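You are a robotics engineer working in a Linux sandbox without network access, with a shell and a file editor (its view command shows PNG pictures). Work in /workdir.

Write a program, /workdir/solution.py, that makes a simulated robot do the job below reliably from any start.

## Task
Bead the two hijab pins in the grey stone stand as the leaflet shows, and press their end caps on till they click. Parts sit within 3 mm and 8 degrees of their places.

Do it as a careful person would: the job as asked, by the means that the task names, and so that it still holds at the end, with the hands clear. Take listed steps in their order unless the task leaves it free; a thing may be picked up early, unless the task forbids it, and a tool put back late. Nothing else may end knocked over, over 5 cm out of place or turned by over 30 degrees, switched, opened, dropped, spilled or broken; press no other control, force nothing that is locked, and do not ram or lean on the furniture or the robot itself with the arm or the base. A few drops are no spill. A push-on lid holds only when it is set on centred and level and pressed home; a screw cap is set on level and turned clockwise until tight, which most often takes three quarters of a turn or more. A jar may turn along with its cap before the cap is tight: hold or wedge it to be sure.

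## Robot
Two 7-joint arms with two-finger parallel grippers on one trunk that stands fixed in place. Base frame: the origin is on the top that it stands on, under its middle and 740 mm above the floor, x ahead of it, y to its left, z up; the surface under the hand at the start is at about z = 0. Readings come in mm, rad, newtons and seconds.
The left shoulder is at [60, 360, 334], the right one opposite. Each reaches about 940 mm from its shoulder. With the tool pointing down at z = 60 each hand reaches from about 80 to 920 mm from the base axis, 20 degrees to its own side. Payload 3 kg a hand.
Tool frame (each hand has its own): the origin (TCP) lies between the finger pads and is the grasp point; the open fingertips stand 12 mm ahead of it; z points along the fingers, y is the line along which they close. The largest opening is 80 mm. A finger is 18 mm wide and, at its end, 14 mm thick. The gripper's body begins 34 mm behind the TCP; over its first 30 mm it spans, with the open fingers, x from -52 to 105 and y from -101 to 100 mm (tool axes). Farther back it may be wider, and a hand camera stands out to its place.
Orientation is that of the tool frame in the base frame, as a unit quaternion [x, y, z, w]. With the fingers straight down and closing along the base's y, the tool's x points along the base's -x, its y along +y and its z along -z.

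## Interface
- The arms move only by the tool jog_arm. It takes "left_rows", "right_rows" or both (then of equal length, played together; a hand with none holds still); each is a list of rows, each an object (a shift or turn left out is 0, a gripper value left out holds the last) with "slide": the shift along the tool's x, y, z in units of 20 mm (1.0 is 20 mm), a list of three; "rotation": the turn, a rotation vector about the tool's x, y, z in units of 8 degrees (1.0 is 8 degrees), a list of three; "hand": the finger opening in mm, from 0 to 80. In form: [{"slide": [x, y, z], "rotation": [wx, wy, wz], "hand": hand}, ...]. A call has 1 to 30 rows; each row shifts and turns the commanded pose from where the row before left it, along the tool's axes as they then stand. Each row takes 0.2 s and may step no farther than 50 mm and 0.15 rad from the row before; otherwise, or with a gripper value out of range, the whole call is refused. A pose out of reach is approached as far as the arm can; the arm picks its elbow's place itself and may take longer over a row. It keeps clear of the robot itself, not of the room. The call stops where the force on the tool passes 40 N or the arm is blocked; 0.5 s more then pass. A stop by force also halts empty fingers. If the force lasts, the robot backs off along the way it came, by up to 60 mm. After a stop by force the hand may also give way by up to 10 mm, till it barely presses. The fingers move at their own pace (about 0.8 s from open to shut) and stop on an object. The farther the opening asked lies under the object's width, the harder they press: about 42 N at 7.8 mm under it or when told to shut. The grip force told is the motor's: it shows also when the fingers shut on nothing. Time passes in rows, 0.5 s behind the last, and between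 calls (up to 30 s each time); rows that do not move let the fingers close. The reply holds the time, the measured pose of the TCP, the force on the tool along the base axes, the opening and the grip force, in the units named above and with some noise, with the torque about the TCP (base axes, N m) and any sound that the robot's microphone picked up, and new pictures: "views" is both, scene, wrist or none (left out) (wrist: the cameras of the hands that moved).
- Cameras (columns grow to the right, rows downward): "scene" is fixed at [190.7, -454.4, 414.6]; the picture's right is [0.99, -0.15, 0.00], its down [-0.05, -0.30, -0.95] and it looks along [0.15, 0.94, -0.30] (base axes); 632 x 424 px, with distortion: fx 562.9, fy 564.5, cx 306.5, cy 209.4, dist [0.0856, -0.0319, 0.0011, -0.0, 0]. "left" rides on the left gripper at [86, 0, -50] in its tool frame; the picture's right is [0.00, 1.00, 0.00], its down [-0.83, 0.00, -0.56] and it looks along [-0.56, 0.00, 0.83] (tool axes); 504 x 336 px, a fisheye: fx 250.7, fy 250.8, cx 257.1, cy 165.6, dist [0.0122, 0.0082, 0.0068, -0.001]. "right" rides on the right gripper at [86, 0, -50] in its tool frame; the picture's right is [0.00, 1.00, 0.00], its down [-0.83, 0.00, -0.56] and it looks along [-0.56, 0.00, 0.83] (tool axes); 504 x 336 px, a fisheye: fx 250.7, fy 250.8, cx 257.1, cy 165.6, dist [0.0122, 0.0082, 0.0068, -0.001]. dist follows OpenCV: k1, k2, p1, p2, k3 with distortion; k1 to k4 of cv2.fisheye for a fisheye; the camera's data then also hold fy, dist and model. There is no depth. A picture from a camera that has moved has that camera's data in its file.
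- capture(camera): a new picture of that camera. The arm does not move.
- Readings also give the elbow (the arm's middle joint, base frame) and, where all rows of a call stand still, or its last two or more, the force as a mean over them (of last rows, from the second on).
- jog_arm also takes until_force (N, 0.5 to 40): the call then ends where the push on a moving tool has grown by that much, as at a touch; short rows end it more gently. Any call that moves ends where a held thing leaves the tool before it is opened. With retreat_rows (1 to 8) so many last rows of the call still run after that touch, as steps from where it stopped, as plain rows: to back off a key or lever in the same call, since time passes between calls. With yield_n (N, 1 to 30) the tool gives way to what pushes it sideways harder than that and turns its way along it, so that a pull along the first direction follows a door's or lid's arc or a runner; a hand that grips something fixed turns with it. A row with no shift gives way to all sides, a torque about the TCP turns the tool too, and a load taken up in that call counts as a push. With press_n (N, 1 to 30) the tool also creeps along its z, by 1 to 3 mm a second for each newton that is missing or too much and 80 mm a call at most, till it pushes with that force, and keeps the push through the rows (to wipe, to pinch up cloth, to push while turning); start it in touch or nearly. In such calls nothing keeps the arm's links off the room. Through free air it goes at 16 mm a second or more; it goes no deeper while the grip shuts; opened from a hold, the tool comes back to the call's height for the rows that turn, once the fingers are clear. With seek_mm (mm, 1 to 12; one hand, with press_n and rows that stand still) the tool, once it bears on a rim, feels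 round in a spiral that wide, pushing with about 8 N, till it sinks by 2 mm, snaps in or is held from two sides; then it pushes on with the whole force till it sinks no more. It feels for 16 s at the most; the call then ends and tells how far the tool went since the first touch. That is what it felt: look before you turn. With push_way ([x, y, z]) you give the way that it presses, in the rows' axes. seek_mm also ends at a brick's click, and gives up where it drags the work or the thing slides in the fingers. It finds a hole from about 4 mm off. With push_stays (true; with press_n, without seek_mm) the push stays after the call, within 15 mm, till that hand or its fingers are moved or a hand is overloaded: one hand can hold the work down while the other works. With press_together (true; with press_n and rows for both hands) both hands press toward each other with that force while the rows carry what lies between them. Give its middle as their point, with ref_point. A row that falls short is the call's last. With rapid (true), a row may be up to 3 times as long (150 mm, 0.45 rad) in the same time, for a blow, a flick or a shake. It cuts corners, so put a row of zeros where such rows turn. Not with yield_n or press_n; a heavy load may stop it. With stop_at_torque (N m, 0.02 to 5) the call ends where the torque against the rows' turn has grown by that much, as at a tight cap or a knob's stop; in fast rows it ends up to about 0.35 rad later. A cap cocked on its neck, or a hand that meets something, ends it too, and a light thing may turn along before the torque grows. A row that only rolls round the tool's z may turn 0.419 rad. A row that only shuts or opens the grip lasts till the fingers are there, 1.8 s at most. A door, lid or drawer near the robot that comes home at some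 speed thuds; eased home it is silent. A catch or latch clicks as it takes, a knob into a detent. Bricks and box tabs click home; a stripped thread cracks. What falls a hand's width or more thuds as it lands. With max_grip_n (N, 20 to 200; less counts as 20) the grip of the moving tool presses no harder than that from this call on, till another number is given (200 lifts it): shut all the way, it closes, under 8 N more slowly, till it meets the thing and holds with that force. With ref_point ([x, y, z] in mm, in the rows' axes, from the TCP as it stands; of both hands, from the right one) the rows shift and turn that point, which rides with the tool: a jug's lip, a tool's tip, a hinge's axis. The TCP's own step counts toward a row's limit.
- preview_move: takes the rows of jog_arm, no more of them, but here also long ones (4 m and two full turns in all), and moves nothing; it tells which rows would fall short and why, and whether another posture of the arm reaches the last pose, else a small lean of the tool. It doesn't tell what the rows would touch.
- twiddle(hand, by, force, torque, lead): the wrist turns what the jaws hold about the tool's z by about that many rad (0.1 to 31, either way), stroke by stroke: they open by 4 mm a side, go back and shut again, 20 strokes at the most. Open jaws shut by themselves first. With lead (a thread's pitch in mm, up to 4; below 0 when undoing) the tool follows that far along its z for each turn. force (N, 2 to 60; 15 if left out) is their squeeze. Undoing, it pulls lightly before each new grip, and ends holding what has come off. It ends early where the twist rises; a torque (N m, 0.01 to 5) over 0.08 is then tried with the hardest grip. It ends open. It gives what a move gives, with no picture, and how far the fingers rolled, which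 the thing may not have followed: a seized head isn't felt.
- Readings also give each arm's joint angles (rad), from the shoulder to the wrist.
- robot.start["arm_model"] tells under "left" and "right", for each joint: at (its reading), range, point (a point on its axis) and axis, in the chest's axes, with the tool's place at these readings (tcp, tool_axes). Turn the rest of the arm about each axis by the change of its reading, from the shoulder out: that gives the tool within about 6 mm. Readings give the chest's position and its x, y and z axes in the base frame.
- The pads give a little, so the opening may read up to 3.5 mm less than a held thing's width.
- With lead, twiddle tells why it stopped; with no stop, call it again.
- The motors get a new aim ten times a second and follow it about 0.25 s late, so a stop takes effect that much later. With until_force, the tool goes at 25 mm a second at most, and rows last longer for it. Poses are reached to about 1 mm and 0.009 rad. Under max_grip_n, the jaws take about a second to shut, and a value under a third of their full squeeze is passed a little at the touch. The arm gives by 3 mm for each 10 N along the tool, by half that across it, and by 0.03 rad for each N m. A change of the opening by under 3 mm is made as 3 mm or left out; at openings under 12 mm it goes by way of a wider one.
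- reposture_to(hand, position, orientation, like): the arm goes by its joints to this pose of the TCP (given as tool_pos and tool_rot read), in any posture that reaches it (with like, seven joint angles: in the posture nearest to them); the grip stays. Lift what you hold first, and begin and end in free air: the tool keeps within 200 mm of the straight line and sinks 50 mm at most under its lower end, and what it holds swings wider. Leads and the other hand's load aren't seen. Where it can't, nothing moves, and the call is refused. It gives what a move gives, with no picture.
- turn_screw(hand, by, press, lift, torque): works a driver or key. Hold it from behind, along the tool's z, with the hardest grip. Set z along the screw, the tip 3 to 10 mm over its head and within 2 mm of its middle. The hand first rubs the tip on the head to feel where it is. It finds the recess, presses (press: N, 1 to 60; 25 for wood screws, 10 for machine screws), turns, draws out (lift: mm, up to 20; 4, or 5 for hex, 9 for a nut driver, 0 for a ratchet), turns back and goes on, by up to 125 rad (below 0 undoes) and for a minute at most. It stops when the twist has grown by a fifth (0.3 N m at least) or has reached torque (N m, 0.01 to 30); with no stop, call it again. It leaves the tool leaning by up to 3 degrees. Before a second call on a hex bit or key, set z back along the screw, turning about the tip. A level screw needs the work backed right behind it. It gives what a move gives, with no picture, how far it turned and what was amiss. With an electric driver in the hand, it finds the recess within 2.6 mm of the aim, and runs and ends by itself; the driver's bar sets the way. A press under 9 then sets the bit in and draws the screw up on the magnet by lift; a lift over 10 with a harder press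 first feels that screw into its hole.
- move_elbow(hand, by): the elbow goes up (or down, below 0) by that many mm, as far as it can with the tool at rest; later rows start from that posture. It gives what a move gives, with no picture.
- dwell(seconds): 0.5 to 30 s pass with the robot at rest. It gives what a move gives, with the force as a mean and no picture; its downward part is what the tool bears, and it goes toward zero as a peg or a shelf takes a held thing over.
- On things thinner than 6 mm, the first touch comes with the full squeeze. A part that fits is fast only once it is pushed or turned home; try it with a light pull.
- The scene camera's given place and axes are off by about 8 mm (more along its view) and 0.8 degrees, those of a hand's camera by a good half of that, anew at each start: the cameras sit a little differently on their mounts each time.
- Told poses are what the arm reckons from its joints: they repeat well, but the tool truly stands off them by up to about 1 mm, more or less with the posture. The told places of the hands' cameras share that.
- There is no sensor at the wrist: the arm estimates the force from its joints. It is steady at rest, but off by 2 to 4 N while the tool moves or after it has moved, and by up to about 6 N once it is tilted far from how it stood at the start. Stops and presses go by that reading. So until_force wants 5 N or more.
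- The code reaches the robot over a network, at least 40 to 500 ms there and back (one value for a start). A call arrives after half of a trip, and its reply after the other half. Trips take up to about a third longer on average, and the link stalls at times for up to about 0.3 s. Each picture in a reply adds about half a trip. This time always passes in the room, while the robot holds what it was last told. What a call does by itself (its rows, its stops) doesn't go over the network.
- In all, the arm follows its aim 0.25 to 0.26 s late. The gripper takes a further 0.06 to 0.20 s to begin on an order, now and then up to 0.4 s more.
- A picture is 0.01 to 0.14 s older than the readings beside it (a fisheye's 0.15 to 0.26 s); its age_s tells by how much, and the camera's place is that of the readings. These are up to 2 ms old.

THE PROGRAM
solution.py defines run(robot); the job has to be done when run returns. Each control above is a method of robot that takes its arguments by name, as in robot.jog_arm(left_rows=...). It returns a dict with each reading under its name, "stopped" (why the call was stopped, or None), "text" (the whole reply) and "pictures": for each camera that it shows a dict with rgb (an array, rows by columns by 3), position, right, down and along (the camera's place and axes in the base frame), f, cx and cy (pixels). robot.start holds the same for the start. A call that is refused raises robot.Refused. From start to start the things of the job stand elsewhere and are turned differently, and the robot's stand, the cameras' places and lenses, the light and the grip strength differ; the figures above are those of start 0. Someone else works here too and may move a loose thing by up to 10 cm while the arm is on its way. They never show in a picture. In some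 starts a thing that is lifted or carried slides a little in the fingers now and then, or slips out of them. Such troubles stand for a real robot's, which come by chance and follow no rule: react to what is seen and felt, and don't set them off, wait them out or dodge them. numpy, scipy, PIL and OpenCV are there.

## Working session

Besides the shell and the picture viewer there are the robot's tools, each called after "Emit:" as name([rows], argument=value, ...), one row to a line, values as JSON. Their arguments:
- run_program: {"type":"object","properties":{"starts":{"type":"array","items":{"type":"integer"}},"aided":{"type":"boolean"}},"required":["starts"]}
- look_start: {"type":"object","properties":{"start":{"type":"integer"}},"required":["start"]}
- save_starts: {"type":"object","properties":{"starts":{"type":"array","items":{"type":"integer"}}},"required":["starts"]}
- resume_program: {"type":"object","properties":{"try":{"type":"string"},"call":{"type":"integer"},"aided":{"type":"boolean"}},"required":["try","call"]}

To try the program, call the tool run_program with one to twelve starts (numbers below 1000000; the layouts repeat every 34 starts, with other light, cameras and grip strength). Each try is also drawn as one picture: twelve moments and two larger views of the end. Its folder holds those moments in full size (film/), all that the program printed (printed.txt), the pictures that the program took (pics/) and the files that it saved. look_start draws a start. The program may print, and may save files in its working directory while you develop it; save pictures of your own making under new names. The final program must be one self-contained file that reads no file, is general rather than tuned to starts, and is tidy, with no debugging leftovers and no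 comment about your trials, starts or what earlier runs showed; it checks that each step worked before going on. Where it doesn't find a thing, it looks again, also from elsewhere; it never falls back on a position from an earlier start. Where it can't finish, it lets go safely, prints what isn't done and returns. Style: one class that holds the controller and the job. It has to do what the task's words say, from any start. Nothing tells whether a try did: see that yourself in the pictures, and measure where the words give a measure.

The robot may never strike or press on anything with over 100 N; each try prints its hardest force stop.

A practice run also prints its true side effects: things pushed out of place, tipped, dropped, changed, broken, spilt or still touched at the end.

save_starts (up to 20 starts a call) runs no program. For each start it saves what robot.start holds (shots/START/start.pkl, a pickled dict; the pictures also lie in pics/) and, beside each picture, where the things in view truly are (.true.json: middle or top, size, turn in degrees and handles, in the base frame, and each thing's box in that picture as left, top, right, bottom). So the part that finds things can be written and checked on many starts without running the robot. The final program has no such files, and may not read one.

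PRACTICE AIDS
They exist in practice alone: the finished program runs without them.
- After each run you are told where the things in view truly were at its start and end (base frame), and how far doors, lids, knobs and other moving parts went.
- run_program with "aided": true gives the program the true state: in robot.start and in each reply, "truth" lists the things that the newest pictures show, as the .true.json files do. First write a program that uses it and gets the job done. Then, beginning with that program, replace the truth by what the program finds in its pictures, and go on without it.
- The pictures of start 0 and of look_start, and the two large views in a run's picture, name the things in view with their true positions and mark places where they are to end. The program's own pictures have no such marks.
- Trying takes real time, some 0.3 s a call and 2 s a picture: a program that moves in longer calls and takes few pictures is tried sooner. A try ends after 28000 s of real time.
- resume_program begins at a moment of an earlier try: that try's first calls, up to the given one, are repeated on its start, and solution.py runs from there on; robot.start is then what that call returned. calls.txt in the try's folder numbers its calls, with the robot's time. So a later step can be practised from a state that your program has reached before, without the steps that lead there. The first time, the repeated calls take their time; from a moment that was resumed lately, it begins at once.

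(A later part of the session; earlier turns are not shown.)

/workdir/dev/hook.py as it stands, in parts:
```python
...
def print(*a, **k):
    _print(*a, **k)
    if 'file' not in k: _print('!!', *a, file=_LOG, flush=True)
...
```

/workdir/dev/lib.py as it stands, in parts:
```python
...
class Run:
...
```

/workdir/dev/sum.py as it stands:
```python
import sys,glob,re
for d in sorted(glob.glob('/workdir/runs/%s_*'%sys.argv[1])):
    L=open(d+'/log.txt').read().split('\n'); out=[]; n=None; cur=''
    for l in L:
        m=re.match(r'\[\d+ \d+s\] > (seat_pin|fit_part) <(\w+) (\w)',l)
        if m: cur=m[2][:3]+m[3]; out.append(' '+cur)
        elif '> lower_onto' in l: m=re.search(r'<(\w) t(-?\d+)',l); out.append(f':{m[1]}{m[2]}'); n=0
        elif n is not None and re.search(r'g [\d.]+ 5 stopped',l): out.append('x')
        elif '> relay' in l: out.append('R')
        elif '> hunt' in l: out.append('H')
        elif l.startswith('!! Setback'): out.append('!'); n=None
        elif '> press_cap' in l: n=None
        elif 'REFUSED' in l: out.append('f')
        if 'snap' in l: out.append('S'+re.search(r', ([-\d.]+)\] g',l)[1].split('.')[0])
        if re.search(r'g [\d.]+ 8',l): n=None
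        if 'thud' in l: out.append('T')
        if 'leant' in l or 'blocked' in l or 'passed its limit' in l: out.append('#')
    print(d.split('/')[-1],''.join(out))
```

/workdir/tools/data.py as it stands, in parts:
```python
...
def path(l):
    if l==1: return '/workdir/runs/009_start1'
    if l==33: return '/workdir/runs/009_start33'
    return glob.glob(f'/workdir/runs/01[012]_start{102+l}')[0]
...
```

```bash
cd /workdir; cp -r src out/src_ctx7b; python3 dev/sum.py 034; for s in 192 196; do grep -B9 "did not get through" runs/034_start$s/log.txt | cut -c1-330; done
```

```text
034_start139  golp:r35 silp! silpH:r25 greb:r25 blub:r25 whibT! whibH:r25 pinb:r25 redb:r25 blab:l35 whib:r35 golc:r35S10 silc:l35xS8
034_start158 R golp:r15x silpf! silpf! silp:l35x! silpf:r15x greb! grebHH:l35 blub:l45 whib:l35 pinb:l45 redb:l35 blab:l45 whib:l35 golc:l35xS9 silc:l35S0
034_start174  golp:r25 silp:r-15x greb:l35 blub:r45 whib:r25 pinb:l45 redb:l35 blab:l45 whib:l35 golcR:l35xS9 silc:l45S11
034_start175  golp:r25x silp:r0 greb:l35 blub:r25 whib:r25x pinb:r15x redb:r15 blab:r25 whibf:r25 golc:l35xS9 silc:r25xS9
034_start176  golpf:r25 silp:l45x grebH:l35 blub:l45 whib:l35 pinb:l45 redb:l35 blab:l45 whib:l45 golc:l35xS14 silc:l45xS17
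034_start177  golp:l35x silp:l25x greb:l35 blub:l25 whib:l35 pinb:l45 redb:l25 blab:l25 whib:l25 golcR:l25S11 silc:l25S7
034_start179  golp:r35x silp:r-15x greb:r35 blub:r25 whib:r45 pinb:r25 redb:r35 blab:r35 whib:r45 golc:r35S9 silc:r35xS17
034_start184 R golp:r25x silp:r25x greb:l35 blub:l25 whib:l45 pinb:r15 redbH:l35 blab:l25 whib:l35 golc:l35xS8 silc:l35xS11
034_start189  golp:r25x silp:r0x grebR:l25 blub:r25 whib:l35 pinb:r25 redb:l35 blab:r35 whib:r25 golcR:l35xS11 silc:r25xS8
034_start192 R golp:r15 silpf! silpf! silp:l35x! silp:r15 greb:r25 blub:l45 whib:l35 pinb:l45 redb:l35 blab:l45 whib:l35 golc:l35xS8 silc:l35xS13
034_start196  golp:r25 silp:r-15 greb:l35 blubR:r25 whib:r35 pinb:r25 redb:l35 blab! blab! blab! blab:r25 whib:r25 golcHR:l35S14 silcR! silcRHR:r25S9
034_start198  golp:r15x silp:r25x greb:r25 blub:r25 whib:r35 pinb:r35 redb:r35 blab:l35 whib:r25 golcR:r25S10 silc:r35xS8
[149 228s] > hover <l t35 h240 c1.5 p[240. 415.  80.] y-0>
    .150 rep l [453.  191.1 432.1] F [0.1, -1.7, -0.5] g 2.4 
    .151 rep l [498.5 325.1 723.1] F [-1.3, -2.9, 1.2] g 2.4 
    .152 rep l [470.3 345.1 294.8] F [-2.0, -1.4, 1.0] g 2.4 
    .153 rep l [346.4 414.1 282.9] F [-1.0, -2.6, -0.9] g 2.4 
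   REFUSED reposture_to it found no way there; nothing moved
    .154 jog l [316.7 412.4 241. ] F [-0.4, -2.1, -0.2] g 2.4 15
    .155 jog l [280.9 412.2 203.6] F [-1.0, 0.1, 1.3] g 2.4 15
    .156 jog l [238.1 413.6 171.1] F [-0.4, -2.1, 0.3] g 2.4 15
!! Setback: the left arm did not get through.
[156 251s] > seat_pin <silver pin [259.7 246.2  50. ] >
[156 251s] > plant_pin <silver pin [259.7 246.2  50. ] > stand
[156 251s] > hover <l t35 h215 c6.1 p[240. 415.  80.] y-0>
    .157 rep l [268.  412.3 200.5] F [-3.5, -1.4, 0.1] g 2.4 
   REFUSED reposture_to it found no way there; nothing moved
    .158 jog l [260.6 411.1 192. ] F [-2.6, -0.7, 1.1] g 2.4 15
    .159 jog l [249.6 411.1 181.3] F [-0.3, -1.8, 0.1] g 2.4 15
    .160 jog l [239.1 412.6 171.4] F [-0.6, -1.4, 2.0] g 2.4 15
!! Setback: the left arm did not get through.
[317 381s] > grasp <black bead [326.5 439.3   5. ] > <l t35 h220 c4.1 p[327. 439.   5.] y0> [326.53 439.31   5.  ]
    .318 jog l [327.5 440.2  57.4] F [3.5, 0.1, 1.3] g 24.1 
    .319 jog l [326.9 439.6  30.9] F [1.4, 0.8, 2.8] g 24.1 
    .320 jog l [327.5 439.4  15.9] F [1.2, 0.9, 3.2] g 24.1 7
    .321 jog l [327.2 439.8  15.9] F [1.7, 0.9, 2.9] g 14.0 
    .322 jog l [327.1 439.4  57.9] F [1.5, 0.8, 1.4] g 14.0 
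[322 387s] > hover <l t35 h180 c3.5 p[206. 419.  86.] y0>
    .323 rep l [321.2 352.9 201.6] F [2.2, 1.7, 1.9] g 14.0 
    .324 rep l [206.2 418.7 145.8] F [1.9, -1.3, 2.4] g 14.0 
!! Setback: the left arm did not get through.
[324 392s] > fit_part <black bead [326.5 439.3   5. ] >
[324 392s] > hover <l t35 h230 c3.3 p[206. 419.  86.] y0>
    .325 rep l [313.7 420.2 258.5] F [0.9, 0.4, 2.8] g 14.0 
    .326 rep l [205.7 418.6 146.4] F [3.0, -0.3, 1.4] g 14.0 
!! Setback: the left arm did not get through.
```

```bash
cd /workdir; cat > dev/t9.py <<'E'
import sys; sys.path.insert(0,'/workdir/dev')
from lib import *
for name,ns in (('034_start192',range(151,161)),('034_start196',range(322,327))):
    r=Run(name); b=r.b
    for n,kind,k,q0,q1,text in r.rep:
        if n in ns:
            h=k.get('hand') or ('left' if 'left_rows' in k else 'right')
            print(n,kind[:3],'from',np.array(q0[h]),'like',np.array(k.get('like',[])),'got',q1 and np.array(q1[h]))
E
python3 dev/t9.py; awk '/fit_part <silver cap/{f=1} f' runs/034_start196/log.txt | grep -v '> hover' | grep -v ' rep '| cut -c1-170 | head -60
```

```text
151 rep from [ 0.89 -0.5  -0.59  1.55 -0.04  1.59  0.02] like [ 1.14  0.3  -1.31  2.04  0.4   1.81 -0.07] got [ 1.16  0.3  -1.32  2.05  0.4   1.8  -0.06]
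152 rep from [ 1.16  0.3  -1.32  2.05  0.4   1.8  -0.06] like [ 1.4   1.1  -2.03  2.53  0.84  2.02 -0.16] got [ 1.41  1.08 -2.03  2.53  0.84  2.01 -0.15]
153 rep from [ 1.41  1.08 -2.03  2.53  0.84  2.01 -0.15] like [ 1.5   1.16 -1.88  2.92  0.96  1.81 -0.36] got None
153 jog from [ 1.41  1.08 -2.03  2.53  0.84  2.01 -0.15] like [] got [ 1.44  1.1  -1.99  2.66  0.88  1.94 -0.21]
154 jog from [ 1.44  1.1  -1.99  2.66  0.88  1.94 -0.21] like [] got [ 1.48  1.12 -1.94  2.79  0.92  1.87 -0.28]
155 jog from [ 1.48  1.12 -1.94  2.79  0.92  1.87 -0.28] like [] got [ 1.77  0.76 -2.19  2.96  0.75  1.48 -0.11]
156 rep from [ 1.77  0.76 -2.19  2.96  0.75  1.48 -0.11] like [ 1.75  0.8  -2.17  2.86  0.72  1.58 -0.12] got [ 1.75  0.79 -2.17  2.86  0.72  1.58 -0.11]
157 rep from [ 1.75  0.79 -2.17  2.86  0.72  1.58 -0.11] like [ 1.69  0.97 -1.92  2.9   0.77  1.6  -0.51] got None
157 jog from [ 1.75  0.79 -2.17  2.86  0.72  1.58 -0.11] like [] got [ 1.79  0.8  -2.14  2.88  0.7   1.54 -0.2 ]
158 jog from [ 1.79  0.8  -2.14  2.88  0.7   1.54 -0.2 ] like [] got [ 1.81  0.79 -2.12  2.9   0.68  1.5  -0.29]
159 jog from [ 1.81  0.79 -2.12  2.9   0.68  1.5  -0.29] like [] got [ 1.82  0.77 -2.07  2.92  0.64  1.46 -0.35]
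160 rep from [ 1.82  0.77 -2.07  2.92  0.64  1.46 -0.35] like [ 1.58  0.58 -1.86  2.54  0.45  1.67 -0.18] got [ 1.58  0.58 -1.87  2.54  0.45  1.67 -0.18]
322 rep from [-0.38  0.19  0.    2.69  0.24  0.85  0.11] like [-0.82 -0.6   0.75  2.84  0.59  1.27 -0.49] got [-0.81 -0.59  0.74  2.84  0.58  1.27 -0.48]
323 rep from [-0.81 -0.59  0.74  2.84  0.58  1.27 -0.48] like [-1.26 -1.39  1.51  2.98  0.94  1.69 -1.08] got [-1.25 -1.28  1.47  2.99  0.89  1.61 -1.03]
324 rep from [-1.25 -1.28  1.47  2.99  0.89  1.61 -1.03] like [-1.78 -1.28  1.18  2.59  0.83  2.07 -0.45] got [-1.77 -1.25  1.18  2.59  0.82  2.05 -0.44]
325 rep from [-1.77 -1.25  1.18  2.59  0.82  2.05 -0.44] like [-1.64 -1.32  1.41  2.97  1.03  1.86 -0.61] got [-1.62 -1.22  1.38  2.98  0.99  1.78 -0.56]
326 rep from [-1.62 -1.22  1.38  2.98  0.99  1.78 -0.56] like [-0.69 -0.48  0.76  2.78  0.68  1.32 -0.16] got [-0.65 -0.47  0.72  2.79  0.66  1.31 -0.14]
[496 622s] > fit_part <silver cap [286.2 531.    7.2] >
[496 622s] > relay <silver cap [286.2 531.    7.2] > (<r t25 h160 c1.5 p[206. 419.  98.] y0> <r t35 h160 c2.0 p[206. 419.  98.] y0> <l t45 h180 c3.6 p[206. 419.  98.] y0>
[496 622s] > pick <silver cap [286.2 531.    7.2] > <l t10 h290 c0.8 p[286. 531.   7.] y0>
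[496 622s] > tune left
    .502 jog l [260.7 533.   56. ] F [1.1, 2.5, 1.0] g 24.1 
    .505 jog l [301.6 547.7  55.8] F [-0.4, 0.9, 2.1] g 24.1 
[507]   inspect <silver cap [284.5 533.2   7.2] > -> True  TRUE [286.0, 531.0, 7.0] tilt 0
[507 636s] > grasp <silver cap [284.5 533.2   7.2] > <l t10 h290 c0.8 p[286. 531.   7.] y0> [284.5  533.22   7.2 ]
    .508 jog l [284.9 533.2  57.6] F [1.2, 2.7, 1.8] g 24.1 
    .509 jog l [284.6 532.8  28.7] F [-0.7, 1.5, 3.2] g 24.1 
    .510 jog l [283.6 533.   16.2] F [0.0, 0.6, 2.5] g 24.1 7
    .511 jog l [284.6 533.   15.9] F [-0.2, 0.7, 2.3] g 0.0 
    .512 jog l [284.6 533.   15.9] F [-0.3, 0.8, 2.2] g 24.1 
    .513 jog l [284.6 533.5  45.7] F [-0.5, 0.9, 1.2] g 24.1 
!! Setback: the fingers did not close rightly on the silver cap.
    .514 jog l [284.1 532.5  90.4] F [0.3, 2.0, 0.3] g 24.1 15
[514 646s] > fit_part <silver cap [284.5 533.2   7.2] >
[514 646s] > relay <silver cap [284.5 533.2   7.2] > (<r t25 h160 c1.5 p[206. 419.  98.] y0> <r t35 h160 c2.0 p[206. 419.  98.] y0> <r t45 h150 c3.7 p[206. 419.  98.] y0>
[514 646s] > pick <silver cap [284.5 533.2   7.2] > <l t10 h220 c0.7 p[285. 533.   7.] y0>
[514 646s] > tune left
    .518 jog l [284.4 545.2  54. ] F [0.2, -0.1, 1.7] g 24.1 
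    .521 jog l [305.5 521.2  53.7] F [-0.9, 2.2, 2.5] g 24.1 
[523]   inspect <silver cap [284.5 533.2   7.2] > -> False  TRUE [295.0, 605.0, 7.0] tilt 0
[523 656s] > hunt <silver cap None >
[535 670s] > relay <silver cap [295.7 606.5   7.2] > (<r t25 h160 c1.5 p[206. 419.  98.] y0> <r t35 h160 c2.0 p[206. 419.  98.] y0> <r t45 h150 c3.7 p[206. 419.  98.] y0>
[535 670s] > pick <silver cap [295.7 606.5   7.2] > <l t52 h100 c2.1 p[296. 607.   7.] y0>
[535 670s] > tune left
    .538 jog l [317.5 569.6  77.6] F [-3.7, 0.9, 5.0] g 24.1 
    .541 jog l [286.8 563.7  78.8] F [-0.7, 2.2, 5.3] g 24.1 
[543]   inspect <silver cap [295.  604.8   7.2] > -> True  TRUE [295.0, 605.0, 7.0] tilt 0
[543 680s] > grasp <silver cap [295.  604.8   7.2] > <l t52 h100 c2.1 p[296. 607.   7.] y0> [295.05 604.75   7.2 ]
    .544 jog l [295.2 603.5  58.3] F [-2.5, 0.2, 4.9] g 24.1 
    .545 jog l [296.2 601.9  30.7] F [-1.6, 1.2, 4.9] g 24.1 
    .546 jog l [295.  602.7  30.7] F [-1.9, 1.1, 4.8] g 24.1 
    .547 jog l [295.9 602.3  16.7] F [-3.1, 0.9, 5.2] g 24.1 7
    .548 jog l [295.9 602.3  16.8] F [-2.7, 1.0, 5.6] g 12.0 
    .549 jog l [296.2 602.3  58.1] F [-2.2, -0.8, 5.0] g 12.0 
[549 686s] > set_down <l t50 h180 c0.3 p[340. 200.   7.] y0>
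    .554 jog l [342.3 200.3  29.2] F [0.1, -0.7, 5.2] g 12.0 
    .555 jog l [341.7 200.5  17.1] F [0.5, 0.4, 6.3] g 12.0 6 stopped in row 7 (left hand): the force on the tool changed by as much as was asked; the commanded pose now 
    .556 jog l [341.6 200.5  17.1] F [0.3, 0.3, 5.7] g 24.1 
    .557 jog l [341.8 199.9  58.3] F [2.4, -0.7, 2.0] g 24.1 
[557 699s] > pick <silver cap [340.  200.    7.2] > <r t25 h260 c1.6 p[340. 200.   7.] y0>
[557 699s] > tune right
    .561 jog r [321.5 219.6  58.7] F [-3.7, -1.8, 1.8] g 23.8 
    .564 jog r [364.7 212.6  58.9] F [-1.2, -0.7, -1.2] g 23.8 
[566]   inspect <silver cap [342.5 200.6   7.2] > -> True  TRUE [341.0, 201.0, 7.0] tilt 0
[566 710s] > grasp <silver cap [342.5 200.6   7.2] > <r t25 h260 c1.6 p[340. 200.   7.] y0> [342.47 200.63   7.2 ]
    .567 jog r [342.3 199.6  58.5] F [-1.1, -0.7, 1.1] g 23.8 
    .568 jog r [342.1 200.6  30.3] F [-2.3, -1.0, 0.7] g 23.8 
    .569 jog r [342.6 200.4  16.8] F [-1.3, 0.2, -0.2] g 23.8 7
    .570 jog r [342.6 200.4  16.7] F [-1.3, 0.2, 0.0] g 11.8 
    .571 jog r [342.8 200.   58.6] F [-1.3, -0.9, 0.4] g 11.8 
    .575 jog r [229.4 433.3 144.9] F [0.9, -3.1, 1.3] g 11.8 
    .578 jog r [214.8 392.2 145.1] F [0.9, -0.7, 3.0] g 11.8 
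[580]   measure_seat stand -> [206.08 418.39  52.  ]  TRUE [206.0, 418.0, 52.0] tilt 0
[580]   in_hand (<v> <v>) -> [-4.45  0.11  8.41]  was [-4.17  0.    8.54] [ 0.42  0.   -0.91] world [215.6  392.35 136.  ] TRUE [215.0, 392.0, 136.0] tilt 0
[580 726s] > lower_onto <r t25 h160 c1.2 p[206. 419.  98.] y0> [-7.39  0.08 14.76] [206.08 418.39  99.  ] 1.40 7
    .581 jog r [206.4 418.5 145.2] F [-0.2, -2.5, 1.1] g 11.8 
    .582 jog r [205.2 418.6 118.3] F [1.2, -2.7, 3.1] g 11.8 7
```

Emit:
run_program(starts=[178,180,181,182,183,185,186,187,188,190,191,193], aided=true)

```text
start 178: the program ran to its end; ended at 573 s after 459 calls; force stops 0; side effects: none; picture: runs/035_start178/film.png
truly, at the start (base frame, mm): pin stand middle [215.0, 334.0, 26.0], turned -76.0 degrees; hijab pin middle [204.0, 215.0, 55.0], turned -108.0 degrees; bead middle [275.0, 420.0, 5.0], turned -96.0 degrees; bead middle [212.0, 105.0, 5.0], turned 100.0 degrees; bead middle [525.0, 247.0, 10.0], turned -108.0 degrees; bead middle [542.0, 122.0, 5.0], turned 136.0 degrees; hijab pin middle [249.0, 200.0, 50.0], turned -108.0 degrees; bead middle [314.0, 340.0, 5.0], turned -139.0 degrees; bead middle [538.0, 181.0, 10.0], turned -81.0 degrees; bead middle [397.0, 423.0, 5.0], turned -81.0 degrees; end cap middle [214.0, 458.0, 7.0], turned 105.0 degrees; end cap middle [442.0, 389.0, 7.0], turned 178.0 degrees; rolled hijab middle [437.0, 0.0, 46.0], turned -115.0 degrees; rolled hijab middle [437.0, -80.0, 46.0], turned 44.0 degrees; long divider middle [544.0, -145.0, 35.0], turned -90.0 degrees; long divider middle [509.0, -145.0, 35.0], turned -90.0 degrees
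truly, at the end (base frame, mm): pin stand middle [215.0, 334.0, 26.0], turned -76.0 degrees; hijab pin middle [208.0, 361.0, 57.0], turned -17.0 degrees; bead middle [209.0, 361.0, 66.0], turned -82.0 degrees; bead middle [208.0, 361.0, 96.0], turned -154.0 degrees; bead middle [208.0, 361.0, 86.0], turned 63.0 degrees; bead middle [209.0, 360.0, 76.0], turned -64.0 degrees; bead middle [221.0, 306.0, 66.0], turned -125.0 degrees; bead middle [222.0, 306.0, 76.0], turned 118.0 degrees; bead middle [222.0, 306.0, 86.0], turned -43.0 degrees; end cap middle [208.0, 361.0, 109.0], turned 75.0 degrees; end cap middle [222.0, 306.0, 99.0], turned 178.0 degrees; rolled hijab middle [357.0, -80.0, 46.0], turned -23.0 degrees; rolled hijab middle [277.0, -80.0, 46.0], turned -90.0 degrees; rolled hijab middle [437.0, -80.0, 46.0], turned 44.0 degrees; bamboo organiser middle [336.0, -270.0, 32.0], turned -90.0 degrees; rolled hijab middle [357.0, 0.0, 46.0], turned 178.0 degrees
Both pins are beaded and capped.
cpu 59

start 180: the program ran to its end; ended at 565 s after 486 calls; force stops 0; side effects: none; picture: runs/035_start180/film.png
truly, at the start (base frame, mm): pin stand middle [294.0, 292.0, 26.0], turned 164.0 degrees; hijab pin middle [292.0, 133.0, 55.0], turned -71.0 degrees; bead middle [380.0, 345.0, 5.0], turned 16.0 degrees; bead middle [473.0, 156.0, 5.0], turned 73.0 degrees; bead middle [508.0, 209.0, 10.0], turned -165.0 degrees; bead middle [426.0, 482.0, 5.0], turned 15.0 degrees; hijab pin middle [338.0, 149.0, 50.0], turned -71.0 degrees; bead middle [388.0, 226.0, 5.0], turned -127.0 degrees; bead middle [416.0, 433.0, 5.0], turned 13.0 degrees; bead middle [349.0, 459.0, 5.0], turned 27.0 degrees; end cap middle [209.0, 356.0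, 7.0], turned 154.0 degrees; end cap middle [472.0, 459.0, 7.0], turned -176.0 degrees; rolled hijab middle [437.0, 0.0, 46.0], turned -115.0 degrees; rolled hijab middle [437.0, -80.0, 46.0], turned 44.0 degrees; rolled hijab middle [357.0, 0.0, 46.0], turned 178.0 degrees; long divider middle [544.0, -145.0, 35.0], turned -90.0 degrees
truly, at the end (base frame, mm): pin stand middle [294.0, 292.0, 26.0], turned 164.0 degrees; hijab pin middle [321.0, 284.0, 57.0], turned -57.0 degrees; bead middle [321.0, 284.0, 66.0], turned 35.0 degrees; bead middle [320.0, 285.0, 76.0], turned 72.0 degrees; bead middle [320.0, 285.0, 86.0], turned -126.0 degrees; bead middle [321.0, 284.0, 96.0], turned 15.0 degrees; hijab pin middle [267.0, 300.0, 52.0], turned 9.0 degrees; bead middle [268.0, 299.0, 66.0], turned 73.0 degrees; bead middle [267.0, 299.0, 76.0], turned 141.0 degrees; bead middle [268.0, 300.0, 86.0], turned 116.0 degrees; end cap middle [321.0, 284.0, 109.0], turned 85.0 degrees; end cap middle [267.0, 300.0, 99.0], turned -166.0 degrees; rolled hijab middle [357.0, -80.0, 46.0], turned -23.0 degrees; rolled hijab middle [277.0, -80.0, 46.0], turned -90.0 degrees; rolled hijab middle [437.0, -80.0, 46.0], turned 44.0 degrees; bamboo organiser middle [336.0, -270.0, 32.0], turned -90.0 degrees
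Setback: the gold cap slipped from the fingers.
Setback: the right hand fell short of its aim.
Both pins are beaded and capped.
cpu 55

start 181: the program ran to its end; ended at 644 s after 521 calls; force stops 0; side effects: none; picture: runs/035_start181/film.png
truly, at the start (base frame, mm): pin stand middle [307.0, 362.0, 26.0], turned 180.0 degrees; hijab pin middle [213.0, 283.0, 55.0], turned -100.0 degrees; bead middle [354.0, 520.0, 5.0], turned 147.0 degrees; bead middle [437.0, 315.0, 10.0], turned 95.0 degrees; bead middle [371.0, 442.0, 5.0], turned 127.0 degrees; bead middle [513.0, 186.0, 5.0], turned 100.0 degrees; hijab pin middle [260.0, 275.0, 50.0], turned -100.0 degrees; bead middle [429.0, 554.0, 5.0], turned 50.0 degrees; bead middle [497.0, 299.0, 10.0], turned 61.0 degrees; bead middle [313.0, 458.0, 5.0], turned 133.0 degrees; end cap middle [126.0, 445.0, 7.0], turned 174.0 degrees; end cap middle [374.0, 483.0, 7.0], turned 178.0 degrees; rolled hijab middle [437.0, 100.0, 46.0], turned -115.0 degrees; rolled hijab middle [437.0, 20.0, 46.0], turned 44.0 degrees; long divider middle [544.0, -45.0, 35.0], turned -90.0 degrees; long divider middle [509.0, -45.0, 35.0], turned -90.0 degrees
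truly, at the end (base frame, mm): pin stand middle [307.0, 362.0, 26.0], turned 180.0 degrees; hijab pin middle [335.0, 361.0, 57.0], turned -139.0 degrees; bead middle [336.0, 362.0, 66.0], turned 86.0 degrees; bead middle [336.0, 362.0, 76.0], turned 126.0 degrees; bead middle [336.0, 362.0, 86.0], turned 57.0 degrees; bead middle [335.0, 362.0, 96.0], turned 72.0 degrees; hijab pin middle [279.0, 362.0, 52.0], turned 112.0 degrees; bead middle [279.0, 362.0, 66.0], turned 44.0 degrees; bead middle [279.0, 362.0, 76.0], turned 104.0 degrees; bead middle [279.0, 362.0, 86.0], turned 97.0 degrees; end cap middle [335.0, 361.0, 109.0], turned 117.0 degrees; end cap middle [279.0, 362.0, 99.0], turned -170.0 degrees; bamboo organiser middle [336.0, -170.0, 32.0], turned -90.0 degrees; rolled hijab middle [357.0, 20.0, 46.0], turned -23.0 degrees; rolled hijab middle [277.0, 20.0, 46.0], turned -90.0 degrees; rolled hijab middle [437.0, 20.0, 46.0], turned 44.0 degrees
Both pins are beaded and capped.
cpu 77

start 182: the program ran to its end; ended at 599 s after 444 calls; force stops 0; side effects: none; picture: runs/035_start182/film.png
truly, at the start (base frame, mm): pin stand middle [267.0, 425.0, 26.0], turned 33.0 degrees; hijab pin middle [333.0, 308.0, 55.0], turned -85.0 degrees; bead middle [491.0, 448.0, 10.0], turned 102.0 degrees; bead middle [408.0, 165.0, 5.0], turned -47.0 degrees; bead middle [487.0, 199.0, 5.0], turned -172.0 degrees; bead middle [474.0, 263.0, 10.0], turned 74.0 degrees; hijab pin middle [380.0, 312.0, 50.0], turned -85.0 degrees; bead middle [442.0, 440.0, 10.0], turned 106.0 degrees; bead middle [525.0, 422.0, 10.0], turned -31.0 degrees; bead middle [526.0, 529.0, 5.0], turned 141.0 degrees; end cap middle [463.0, 546.0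, 7.0], turned -143.0 degrees; end cap middle [390.0, 562.0, 7.0], turned -121.0 degrees; rolled hijab middle [437.0, 50.0, 46.0], turned -115.0 degrees; rolled hijab middle [437.0, -30.0, 46.0], turned 44.0 degrees; long divider middle [544.0, -95.0, 35.0], turned -90.0 degrees; long divider middle [509.0, -95.0, 35.0], turned -90.0 degrees
truly, at the end (base frame, mm): pin stand middle [267.0, 425.0, 26.0], turned 33.0 degrees; hijab pin middle [243.0, 411.0, 57.0], turned 48.0 degrees; bead middle [243.0, 411.0, 66.0], turned 111.0 degrees; bead middle [243.0, 410.0, 76.0], turned -145.0 degrees; bead middle [243.0, 411.0, 86.0], turned 158.0 degrees; bead middle [244.0, 411.0, 96.0], turned 94.0 degrees; hijab pin middle [290.0, 441.0, 52.0], turned -64.0 degrees; bead middle [290.0, 441.0, 66.0], turned 83.0 degrees; bead middle [290.0, 441.0, 76.0], turned -160.0 degrees; bead middle [290.0, 440.0, 86.0], turned -34.0 degrees; end cap middle [243.0, 411.0, 109.0], turned -95.0 degrees; end cap middle [290.0, 441.0, 99.0], turned -71.0 degrees; bamboo organiser middle [336.0, -220.0, 32.0], turned -90.0 degrees; rolled hijab middle [357.0, -30.0, 46.0], turned -23.0 degrees; rolled hijab middle [277.0, -30.0, 46.0], turned -90.0 degrees; rolled hijab middle [437.0, -30.0, 46.0], turned 44.0 degrees
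Both pins are beaded and capped.
cpu 46

start 183: the program ran to its end; ended at 658 s after 516 calls; force stops 0; side effects: none; picture: runs/035_start183/film.png
truly, at the start (base frame, mm): pin stand middle [334.0, 291.0, 26.0], turned -157.0 degrees; hijab pin middle [320.0, 124.0, 55.0], turned -59.0 degrees; bead middle [551.0, 217.0, 10.0], turned -78.0 degrees; bead middle [295.0, 413.0, 5.0], turned 95.0 degrees; bead middle [486.0, 344.0, 10.0], turned 168.0 degrees; bead middle [526.0, 350.0, 8.0], turned 51.0 degrees; hijab pin middle [361.0, 149.0, 50.0], turned -59.0 degrees; bead middle [324.0, 508.0, 5.0], turned -29.0 degrees; bead middle [579.0, 275.0, 8.0], turned -41.0 degrees; bead middle [448.0, 462.0, 5.0], turned 147.0 degrees; end cap middle [198.0, 360.0, 7.0], turned 37.0 degrees; end cap middle [368.0, 449.0, 7.0], turned 107.0 degrees; rolled hijab middle [437.0, 0.0, 46.0], turned -115.0 degrees; long divider middle [544.0, -145.0, 35.0], turned -90.0 degrees; rolled hijab middle [437.0, -80.0, 46.0], turned 44.0 degrees; long divider middle [509.0, -145.0, 35.0], turned -90.0 degrees
truly, at the end (base frame, mm): pin stand middle [334.0, 292.0, 26.0], turned -157.0 degrees; hijab pin middle [361.0, 303.0, 57.0], turned 68.0 degrees; bead middle [361.0, 303.0, 66.0], turned 131.0 degrees; bead middle [361.0, 303.0, 96.0], turned 56.0 degrees; bead middle [361.0, 302.0, 86.0], turned 177.0 degrees; bead middle [361.0, 303.0, 76.0], turned 143.0 degrees; hijab pin middle [308.0, 280.0, 52.0], turned 67.0 degrees; bead middle [308.0, 280.0, 66.0], turned -24.0 degrees; bead middle [308.0, 280.0, 76.0], turned 137.0 degrees; bead middle [308.0, 281.0, 86.0], turned 58.0 degrees; end cap middle [361.0, 303.0, 109.0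], turned -74.0 degrees; end cap middle [308.0, 280.0, 99.0], turned -3.0 degrees; rolled hijab middle [357.0, -80.0, 46.0], turned -23.0 degrees; rolled hijab middle [277.0, -80.0, 46.0], turned -90.0 degrees; rolled hijab middle [437.0, -80.0, 46.0], turned 44.0 degrees; bamboo organiser middle [336.0, -270.0, 32.0], turned -90.0 degrees
Both pins are beaded and capped.
cpu 67

start 185: the program ran to its end; ended at 602 s after 399 calls; force stops 0; side effects: none; picture: runs/035_start185/film.png
truly, at the start (base frame, mm): pin stand middle [365.0, 78.0, 26.0], turned -178.0 degrees; hijab pin middle [186.0, 233.0, 55.0], turned -90.0 degrees; bead middle [379.0, 424.0, 5.0], turned 139.0 degrees; bead middle [401.0, 372.0, 5.0], turned 99.0 degrees; bead middle [392.0, 304.0, 5.0], turned 89.0 degrees; bead middle [524.0, 447.0, 5.0], turned 42.0 degrees; hijab pin middle [234.0, 233.0, 50.0], turned -90.0 degrees; bead middle [563.0, 272.0, 5.0], turned 47.0 degrees; bead middle [287.0, 268.0, 5.0], turned 120.0 degrees; bead middle [339.0, 186.0, 5.0], turned -112.0 degrees; end cap middle [373.0, 480.0, 7.0], turned 160.0 degrees; end cap middle [322.0, 358.0, 7.0], turned 131.0 degrees; rolled hijab middle [437.0, 0.0, 46.0], turned -115.0 degrees; rolled hijab middle [437.0, -80.0, 46.0], turned 44.0 degrees; leaflet middle [689.0, 278.0, 133.0], turned -91.0 degrees; rolled hijab middle [357.0, 0.0, 46.0], turned 178.0 degrees
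truly, at the end (base frame, mm): pin stand middle [365.0, 78.0, 26.0], turned -178.0 degrees; hijab pin middle [393.0, 80.0, 57.0], turned -120.0 degrees; bead middle [393.0, 79.0, 66.0], turned -46.0 degrees; bead middle [392.0, 80.0, 76.0], turned -53.0 degrees; bead middle [393.0, 80.0, 86.0], turned -3.0 degrees; bead middle [392.0, 80.0, 96.0], turned 2.0 degrees; hijab pin middle [336.0, 77.0, 52.0], turned 9.0 degrees; bead middle [336.0, 77.0, 66.0], turned -13.0 degrees; bead middle [337.0, 77.0, 76.0], turned -119.0 degrees; bead middle [337.0, 77.0, 86.0], turned -129.0 degrees; end cap middle [393.0, 80.0, 109.0], turned 140.0 degrees; end cap middle [336.0, 77.0, 99.0], turned -10.0 degrees; rolled hijab middle [357.0, -80.0, 46.0], turned -23.0 degrees; rolled hijab middle [277.0, -80.0, 46.0], turned -90.0 degrees; rolled hijab middle [437.0, -80.0, 46.0], turned 44.0 degrees; bamboo organiser middle [336.0, -270.0, 32.0], turned -90.0 degrees
Both pins are beaded and capped.
cpu 42

start 186: the program ran to its end; ended at 660 s after 466 calls; force stops 0; side effects: none; picture: runs/035_start186/film.png
truly, at the start (base frame, mm): pin stand middle [268.0, 277.0, 26.0], turned 139.0 degrees; hijab pin middle [216.0, 154.0, 55.0], turned -79.0 degrees; bead middle [359.0, 128.0, 5.0], turned 13.0 degrees; bead middle [494.0, 205.0, 10.0], turned 13.0 degrees; bead middle [299.0, 457.0, 5.0], turned -96.0 degrees; bead middle [566.0, 335.0, 5.0], turned -80.0 degrees; hijab pin middle [263.0, 163.0, 50.0], turned -79.0 degrees; bead middle [496.0, 70.0, 5.0], turned 171.0 degrees; bead middle [544.0, 212.0, 10.0], turned -84.0 degrees; bead middle [536.0, 131.0, 5.0], turned -88.0 degrees; end cap middle [202.0, 360.0, 7.0], turned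 -175.0 degrees; end cap middle [420.0, 465.0, 7.0], turned -29.0 degrees; leaflet middle [696.0, 250.0, 133.0], turned -91.0 degrees; rolled hijab middle [437.0, 0.0, 46.0], turned -115.0 degrees; rolled hijab middle [437.0, -80.0, 46.0], turned 44.0 degrees; rolled hijab middle [357.0, 0.0, 46.0], turned 178.0 degrees
truly, at the end (base frame, mm): pin stand middle [268.0, 277.0, 26.0], turned 139.0 degrees; hijab pin middle [289.0, 258.0, 57.0], turned 162.0 degrees; bead middle [289.0, 259.0, 66.0], turned 99.0 degrees; bead middle [290.0, 259.0, 96.0], turned 53.0 degrees; bead middle [290.0, 258.0, 86.0], turned -144.0 degrees; bead middle [289.0, 258.0, 76.0], turned 98.0 degrees; hijab pin middle [247.0, 295.0, 52.0], turned -22.0 degrees; bead middle [247.0, 295.0, 66.0], turned 117.0 degrees; bead middle [247.0, 295.0, 76.0], turned 152.0 degrees; bead middle [247.0, 294.0, 86.0], turned -98.0 degrees; end cap middle [289.0, 258.0, 109.0], turned 145.0 degrees; end cap middle [247.0, 295.0, 99.0], turned -49.0 degrees; rolled hijab middle [357.0, -80.0, 46.0], turned -23.0 degrees; rolled hijab middle [277.0, -80.0, 46.0], turned -90.0 degrees; rolled hijab middle [437.0, -80.0, 46.0], turned 44.0 degrees; bamboo organiser middle [336.0, -270.0, 32.0], turned -90.0 degrees
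Setback: the left arm did not get through.
Both pins are beaded and capped.
cpu 56

start 187: the program ran to its end; ended at 651 s after 439 calls; force stops 0; side effects: none; picture: runs/035_start187/film.png
truly, at the start (base frame, mm): pin stand middle [277.0, 276.0, 26.0], turned -157.0 degrees; hijab pin middle [235.0, 95.0, 55.0], turned -88.0 degrees; bead middle [289.0, 174.0, 5.0], turned -117.0 degrees; bead middle [362.0, 423.0, 5.0], turned -46.0 degrees; bead middle [188.0, 231.0, 5.0], turned -39.0 degrees; bead middle [455.0, 155.0, 10.0], turned 134.0 degrees; hijab pin middle [283.0, 97.0, 50.0], turned -88.0 degrees; bead middle [326.0, 188.0, 5.0], turned -1.0 degrees; bead middle [423.0, 67.0, 5.0], turned -121.0 degrees; bead middle [500.0, 103.0, 5.0], turned -99.0 degrees; end cap middle [281.0, 349.0, 7.0], turned 115.0 degrees; end cap middle [415.0, 414.0, 7.0], turned -176.0 degrees; leaflet middle [636.0, 196.0, 133.0], turned -92.0 degrees; rolled hijab middle [387.0, -50.0, 46.0], turned -115.0 degrees; bead board middle [440.0, 238.0, 3.0], turned -91.0 degrees; rolled hijab middle [307.0, -50.0, 46.0], turned 178.0 degrees
truly, at the end (base frame, mm): pin stand middle [277.0, 276.0, 26.0], turned -157.0 degrees; hijab pin middle [303.0, 287.0, 57.0], turned -62.0 degrees; bead middle [303.0, 288.0, 66.0], turned -155.0 degrees; bead middle [304.0, 287.0, 96.0], turned -76.0 degrees; bead middle [303.0, 287.0, 86.0], turned 44.0 degrees; bead middle [302.0, 287.0, 76.0], turned 169.0 degrees; hijab pin middle [251.0, 265.0, 52.0], turned 19.0 degrees; bead middle [251.0, 264.0, 66.0], turned -71.0 degrees; bead middle [250.0, 265.0, 76.0], turned 40.0 degrees; bead middle [252.0, 265.0, 86.0], turned 3.0 degrees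; end cap middle [303.0, 287.0, 109.0], turned 75.0 degrees; end cap middle [251.0, 265.0, 99.0], turned 134.0 degrees; rolled hijab middle [307.0, -130.0, 46.0], turned -23.0 degrees; rolled hijab middle [387.0, -130.0, 46.0], turned 44.0 degrees; rolled hijab middle [227.0, -130.0, 46.0], turned -90.0 degrees; rolled hijab middle [307.0, -50.0, 46.0], turned 178.0 degrees
Both pins are beaded and capped.
cpu 55

start 188: the program ran to its end; ended at 671 s after 464 calls; force stops 0; side effects: none; picture: runs/035_start188/film.png
truly, at the start (base frame, mm): pin stand middle [143.0, 202.0, 26.0], turned 144.0 degrees; hijab pin middle [253.0, 123.0, 55.0], turned -86.0 degrees; bead middle [358.0, 186.0, 5.0], turned 129.0 degrees; bead middle [432.0, 464.0, 5.0], turned 72.0 degrees; bead middle [464.0, 409.0, 5.0], turned -79.0 degrees; bead middle [316.0, 52.0, 5.0], turned 45.0 degrees; hijab pin middle [301.0, 126.0, 50.0], turned -86.0 degrees; bead middle [291.0, 324.0, 5.0], turned -80.0 degrees; bead middle [411.0, 271.0, 10.0], turned 95.0 degrees; bead middle [364.0, 428.0, 5.0], turned -18.0 degrees; end cap middle [195.0, 314.0, 7.0], turned -128.0 degrees; end cap middle [308.0, 376.0, 7.0], turned 69.0 degrees; leaflet middle [644.0, 258.0, 133.0], turned -90.0 degrees; rolled hijab middle [387.0, -50.0, 46.0], turned -115.0 degrees; rolled hijab middle [387.0, -130.0, 46.0], turned 44.0 degrees; bead board middle [450.0, 232.0, 3.0], turned -83.0 degrees
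truly, at the end (base frame, mm): pin stand middle [143.0, 202.0, 26.0], turned 144.0 degrees; bead middle [165.0, 186.0, 66.0], turned 65.0 degrees; bead middle [164.0, 186.0, 76.0], turned 99.0 degrees; bead middle [165.0, 186.0, 86.0], turned -17.0 degrees; bead middle [166.0, 185.0, 96.0], turned 34.0 degrees; hijab pin middle [120.0, 219.0, 52.0], turned 159.0 degrees; bead middle [120.0, 218.0, 66.0], turned -153.0 degrees; bead middle [121.0, 219.0, 76.0], turned -6.0 degrees; bead middle [120.0, 218.0, 86.0], turned -19.0 degrees; end cap middle [165.0, 185.0, 109.0], turned 141.0 degrees; end cap middle [120.0, 219.0, 99.0], turned 9.0 degrees; rolled hijab middle [307.0, -130.0, 46.0], turned -23.0 degrees; rolled hijab middle [387.0, -130.0, 46.0], turned 44.0 degrees; rolled hijab middle [227.0, -130.0, 46.0], turned -90.0 degrees; rolled hijab middle [307.0, -50.0, 46.0], turned 178.0 degrees; rolled hijab middle [387.0, -50.0, 46.0], turned -115.0 degrees
Both pins are beaded and capped.
cpu 94

start 190: the program ran to its end; ended at 501 s after 421 calls; force stops 0; side effects: none; picture: runs/035_start190/film.png
truly, at the start (base frame, mm): pin stand middle [280.0, 381.0, 26.0], turned -101.0 degrees; hijab pin middle [285.0, 146.0, 55.0], turned -66.0 degrees; bead middle [409.0, 425.0, 10.0], turned -169.0 degrees; bead middle [477.0, 382.0, 10.0], turned -12.0 degrees; bead middle [428.0, 163.0, 5.0], turned 86.0 degrees; bead middle [502.0, 122.0, 5.0], turned -120.0 degrees; hijab pin middle [329.0, 165.0, 50.0], turned -66.0 degrees; bead middle [350.0, 391.0, 5.0], turned -175.0 degrees; bead middle [491.0, 178.0, 5.0], turned 64.0 degrees; bead middle [358.0, 293.0, 5.0], turned -116.0 degrees; end cap middle [369.0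, 536.0, 7.0], turned 146.0 degrees; end cap middle [509.0, 515.0, 7.0], turned 8.0 degrees; rolled hijab middle [437.0, 0.0, 46.0], turned -115.0 degrees; leaflet middle [676.0, 260.0, 133.0], turned -87.0 degrees; rolled hijab middle [437.0, -80.0, 46.0], turned 44.0 degrees; rolled hijab middle [357.0, 0.0, 46.0], turned 178.0 degrees
truly, at the end (base frame, mm): pin stand middle [280.0, 381.0, 26.0], turned -101.0 degrees; hijab pin middle [286.0, 409.0, 57.0], turned 71.0 degrees; bead middle [286.0, 408.0, 66.0], turned -141.0 degrees; bead middle [286.0, 409.0, 96.0], turned 61.0 degrees; bead middle [287.0, 409.0, 86.0], turned 136.0 degrees; bead middle [286.0, 409.0, 76.0], turned -98.0 degrees; hijab pin middle [274.0, 353.0, 52.0], turned -163.0 degrees; bead middle [275.0, 353.0, 66.0], turned 123.0 degrees; bead middle [275.0, 353.0, 76.0], turned 5.0 degrees; bead middle [275.0, 353.0, 86.0], turned -156.0 degrees; end cap middle [286.0, 409.0, 109.0], turned -84.0 degrees; end cap middle [274.0, 353.0, 99.0], turned 78.0 degrees; rolled hijab middle [357.0, -80.0, 46.0], turned -23.0 degrees; rolled hijab middle [277.0, -80.0, 46.0], turned -90.0 degrees; rolled hijab middle [437.0, -80.0, 46.0], turned 44.0 degrees; bamboo organiser middle [336.0, -270.0, 32.0], turned -90.0 degrees
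Both pins are beaded and capped.
cpu 49

start 191: the program ran to its end; ended at 706 s after 477 calls; force stops 0; side effects: none; picture: runs/035_start191/film.png
truly, at the start (base frame, mm): pin stand middle [303.0, 420.0, 26.0], turned -81.0 degrees; hijab pin middle [203.0, 153.0, 55.0], turned -67.0 degrees; bead middle [398.0, 66.0, 5.0], turned 11.0 degrees; bead middle [526.0, 362.0, 10.0], turned -75.0 degrees; bead middle [375.0, 162.0, 5.0], turned -171.0 degrees; bead middle [538.0, 194.0, 10.0], turned -70.0 degrees; hijab pin middle [247.0, 172.0, 50.0], turned -67.0 degrees; bead middle [472.0, 409.0, 5.0], turned -58.0 degrees; bead middle [570.0, 267.0, 5.0], turned 36.0 degrees; bead middle [427.0, 354.0, 10.0], turned -87.0 degrees; end cap middle [315.0, 253.0, 7.0], turned 7.0 degrees; end cap middle [312.0, 318.0, 7.0], turned 103.0 degrees; rolled hijab middle [437.0, -50.0, 46.0], turned -115.0 degrees; leaflet middle [691.0, 270.0, 133.0], turned -90.0 degrees; rolled hijab middle [357.0, -50.0, 46.0], turned 178.0 degrees; rolled hijab middle [437.0, -130.0, 46.0], turned 44.0 degrees
truly, at the end (base frame, mm): pin stand middle [303.0, 420.0, 26.0], turned -81.0 degrees; hijab pin middle [299.0, 448.0, 57.0], turned -13.0 degrees; bead middle [299.0, 448.0, 66.0], turned -148.0 degrees; bead middle [298.0, 447.0, 96.0], turned 16.0 degrees; bead middle [299.0, 447.0, 86.0], turned 43.0 degrees; bead middle [298.0, 448.0, 76.0], turned 37.0 degrees; hijab pin middle [307.0, 393.0, 52.0], turned -166.0 degrees; bead middle [307.0, 393.0, 66.0], turned -80.0 degrees; bead middle [308.0, 393.0, 76.0], turned 174.0 degrees; bead middle [307.0, 393.0, 86.0], turned -136.0 degrees; end cap middle [299.0, 448.0, 109.0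], turned -23.0 degrees; end cap middle [307.0, 393.0, 99.0], turned 133.0 degrees; rolled hijab middle [357.0, -130.0, 46.0], turned -23.0 degrees; rolled hijab middle [277.0, -130.0, 46.0], turned -90.0 degrees; rolled hijab middle [437.0, -130.0, 46.0], turned 44.0 degrees; rolled hijab middle [357.0, -50.0, 46.0], turned 178.0 degrees
Setback: the right hand fell short of its aim.
Both pins are beaded and capped.
cpu 54

start 193: the program ran to its end; ended at 472 s after 411 calls; force stops 0; side effects: none; picture: runs/035_start193/film.png
truly, at the start (base frame, mm): pin stand middle [466.0, 443.0, 26.0], turned -91.0 degrees; hijab pin middle [295.0, 216.0, 55.0], turned -120.0 degrees; bead middle [555.0, 102.0, 5.0], turned -135.0 degrees; bead middle [408.0, 361.0, 5.0], turned -138.0 degrees; bead middle [262.0, 399.0, 5.0], turned 143.0 degrees; bead middle [518.0, 396.0, 5.0], turned -165.0 degrees; hijab pin middle [336.0, 192.0, 50.0], turned -120.0 degrees; bead middle [518.0, 158.0, 10.0], turned 141.0 degrees; bead middle [448.0, 296.0, 10.0], turned 150.0 degrees; bead middle [434.0, 77.0, 5.0], turned -116.0 degrees; end cap middle [185.0, 266.0, 7.0], turned -61.0 degrees; end cap middle [302.0, 422.0, 7.0], turned -125.0 degrees; rolled hijab middle [437.0, -50.0, 46.0], turned -115.0 degrees; leaflet middle [697.0, 279.0, 133.0], turned -90.0 degrees; rolled hijab middle [357.0, -50.0, 46.0], turned 178.0 degrees; bead board middle [487.0, 240.0, 3.0], turned -90.0 degrees
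truly, at the end (base frame, mm): pin stand middle [466.0, 443.0, 26.0], turned -91.0 degrees; hijab pin middle [466.0, 471.0, 57.0], turned 110.0 degrees; bead middle [465.0, 471.0, 66.0], turned -53.0 degrees; bead middle [465.0, 471.0, 76.0], turned -98.0 degrees; bead middle [465.0, 471.0, 86.0], turned 73.0 degrees; bead middle [466.0, 470.0, 96.0], turned 175.0 degrees; hijab pin middle [466.0, 415.0, 52.0], turned -131.0 degrees; bead middle [465.0, 415.0, 66.0], turned 119.0 degrees; bead middle [465.0, 415.0, 76.0], turned -180.0 degrees; bead middle [466.0, 414.0, 86.0], turned 172.0 degrees; end cap middle [466.0, 471.0, 109.0], turned -111.0 degrees; end cap middle [466.0, 415.0, 99.0], turned -162.0 degrees; rolled hijab middle [357.0, -130.0, 46.0], turned -23.0 degrees; rolled hijab middle [277.0, -130.0, 46.0], turned -90.0 degrees; rolled hijab middle [437.0, -130.0, 46.0], turned 44.0 degrees; rolled hijab middle [357.0, -50.0, 46.0], turned 178.0 degrees
Both pins are beaded and capped.
cpu 53
```

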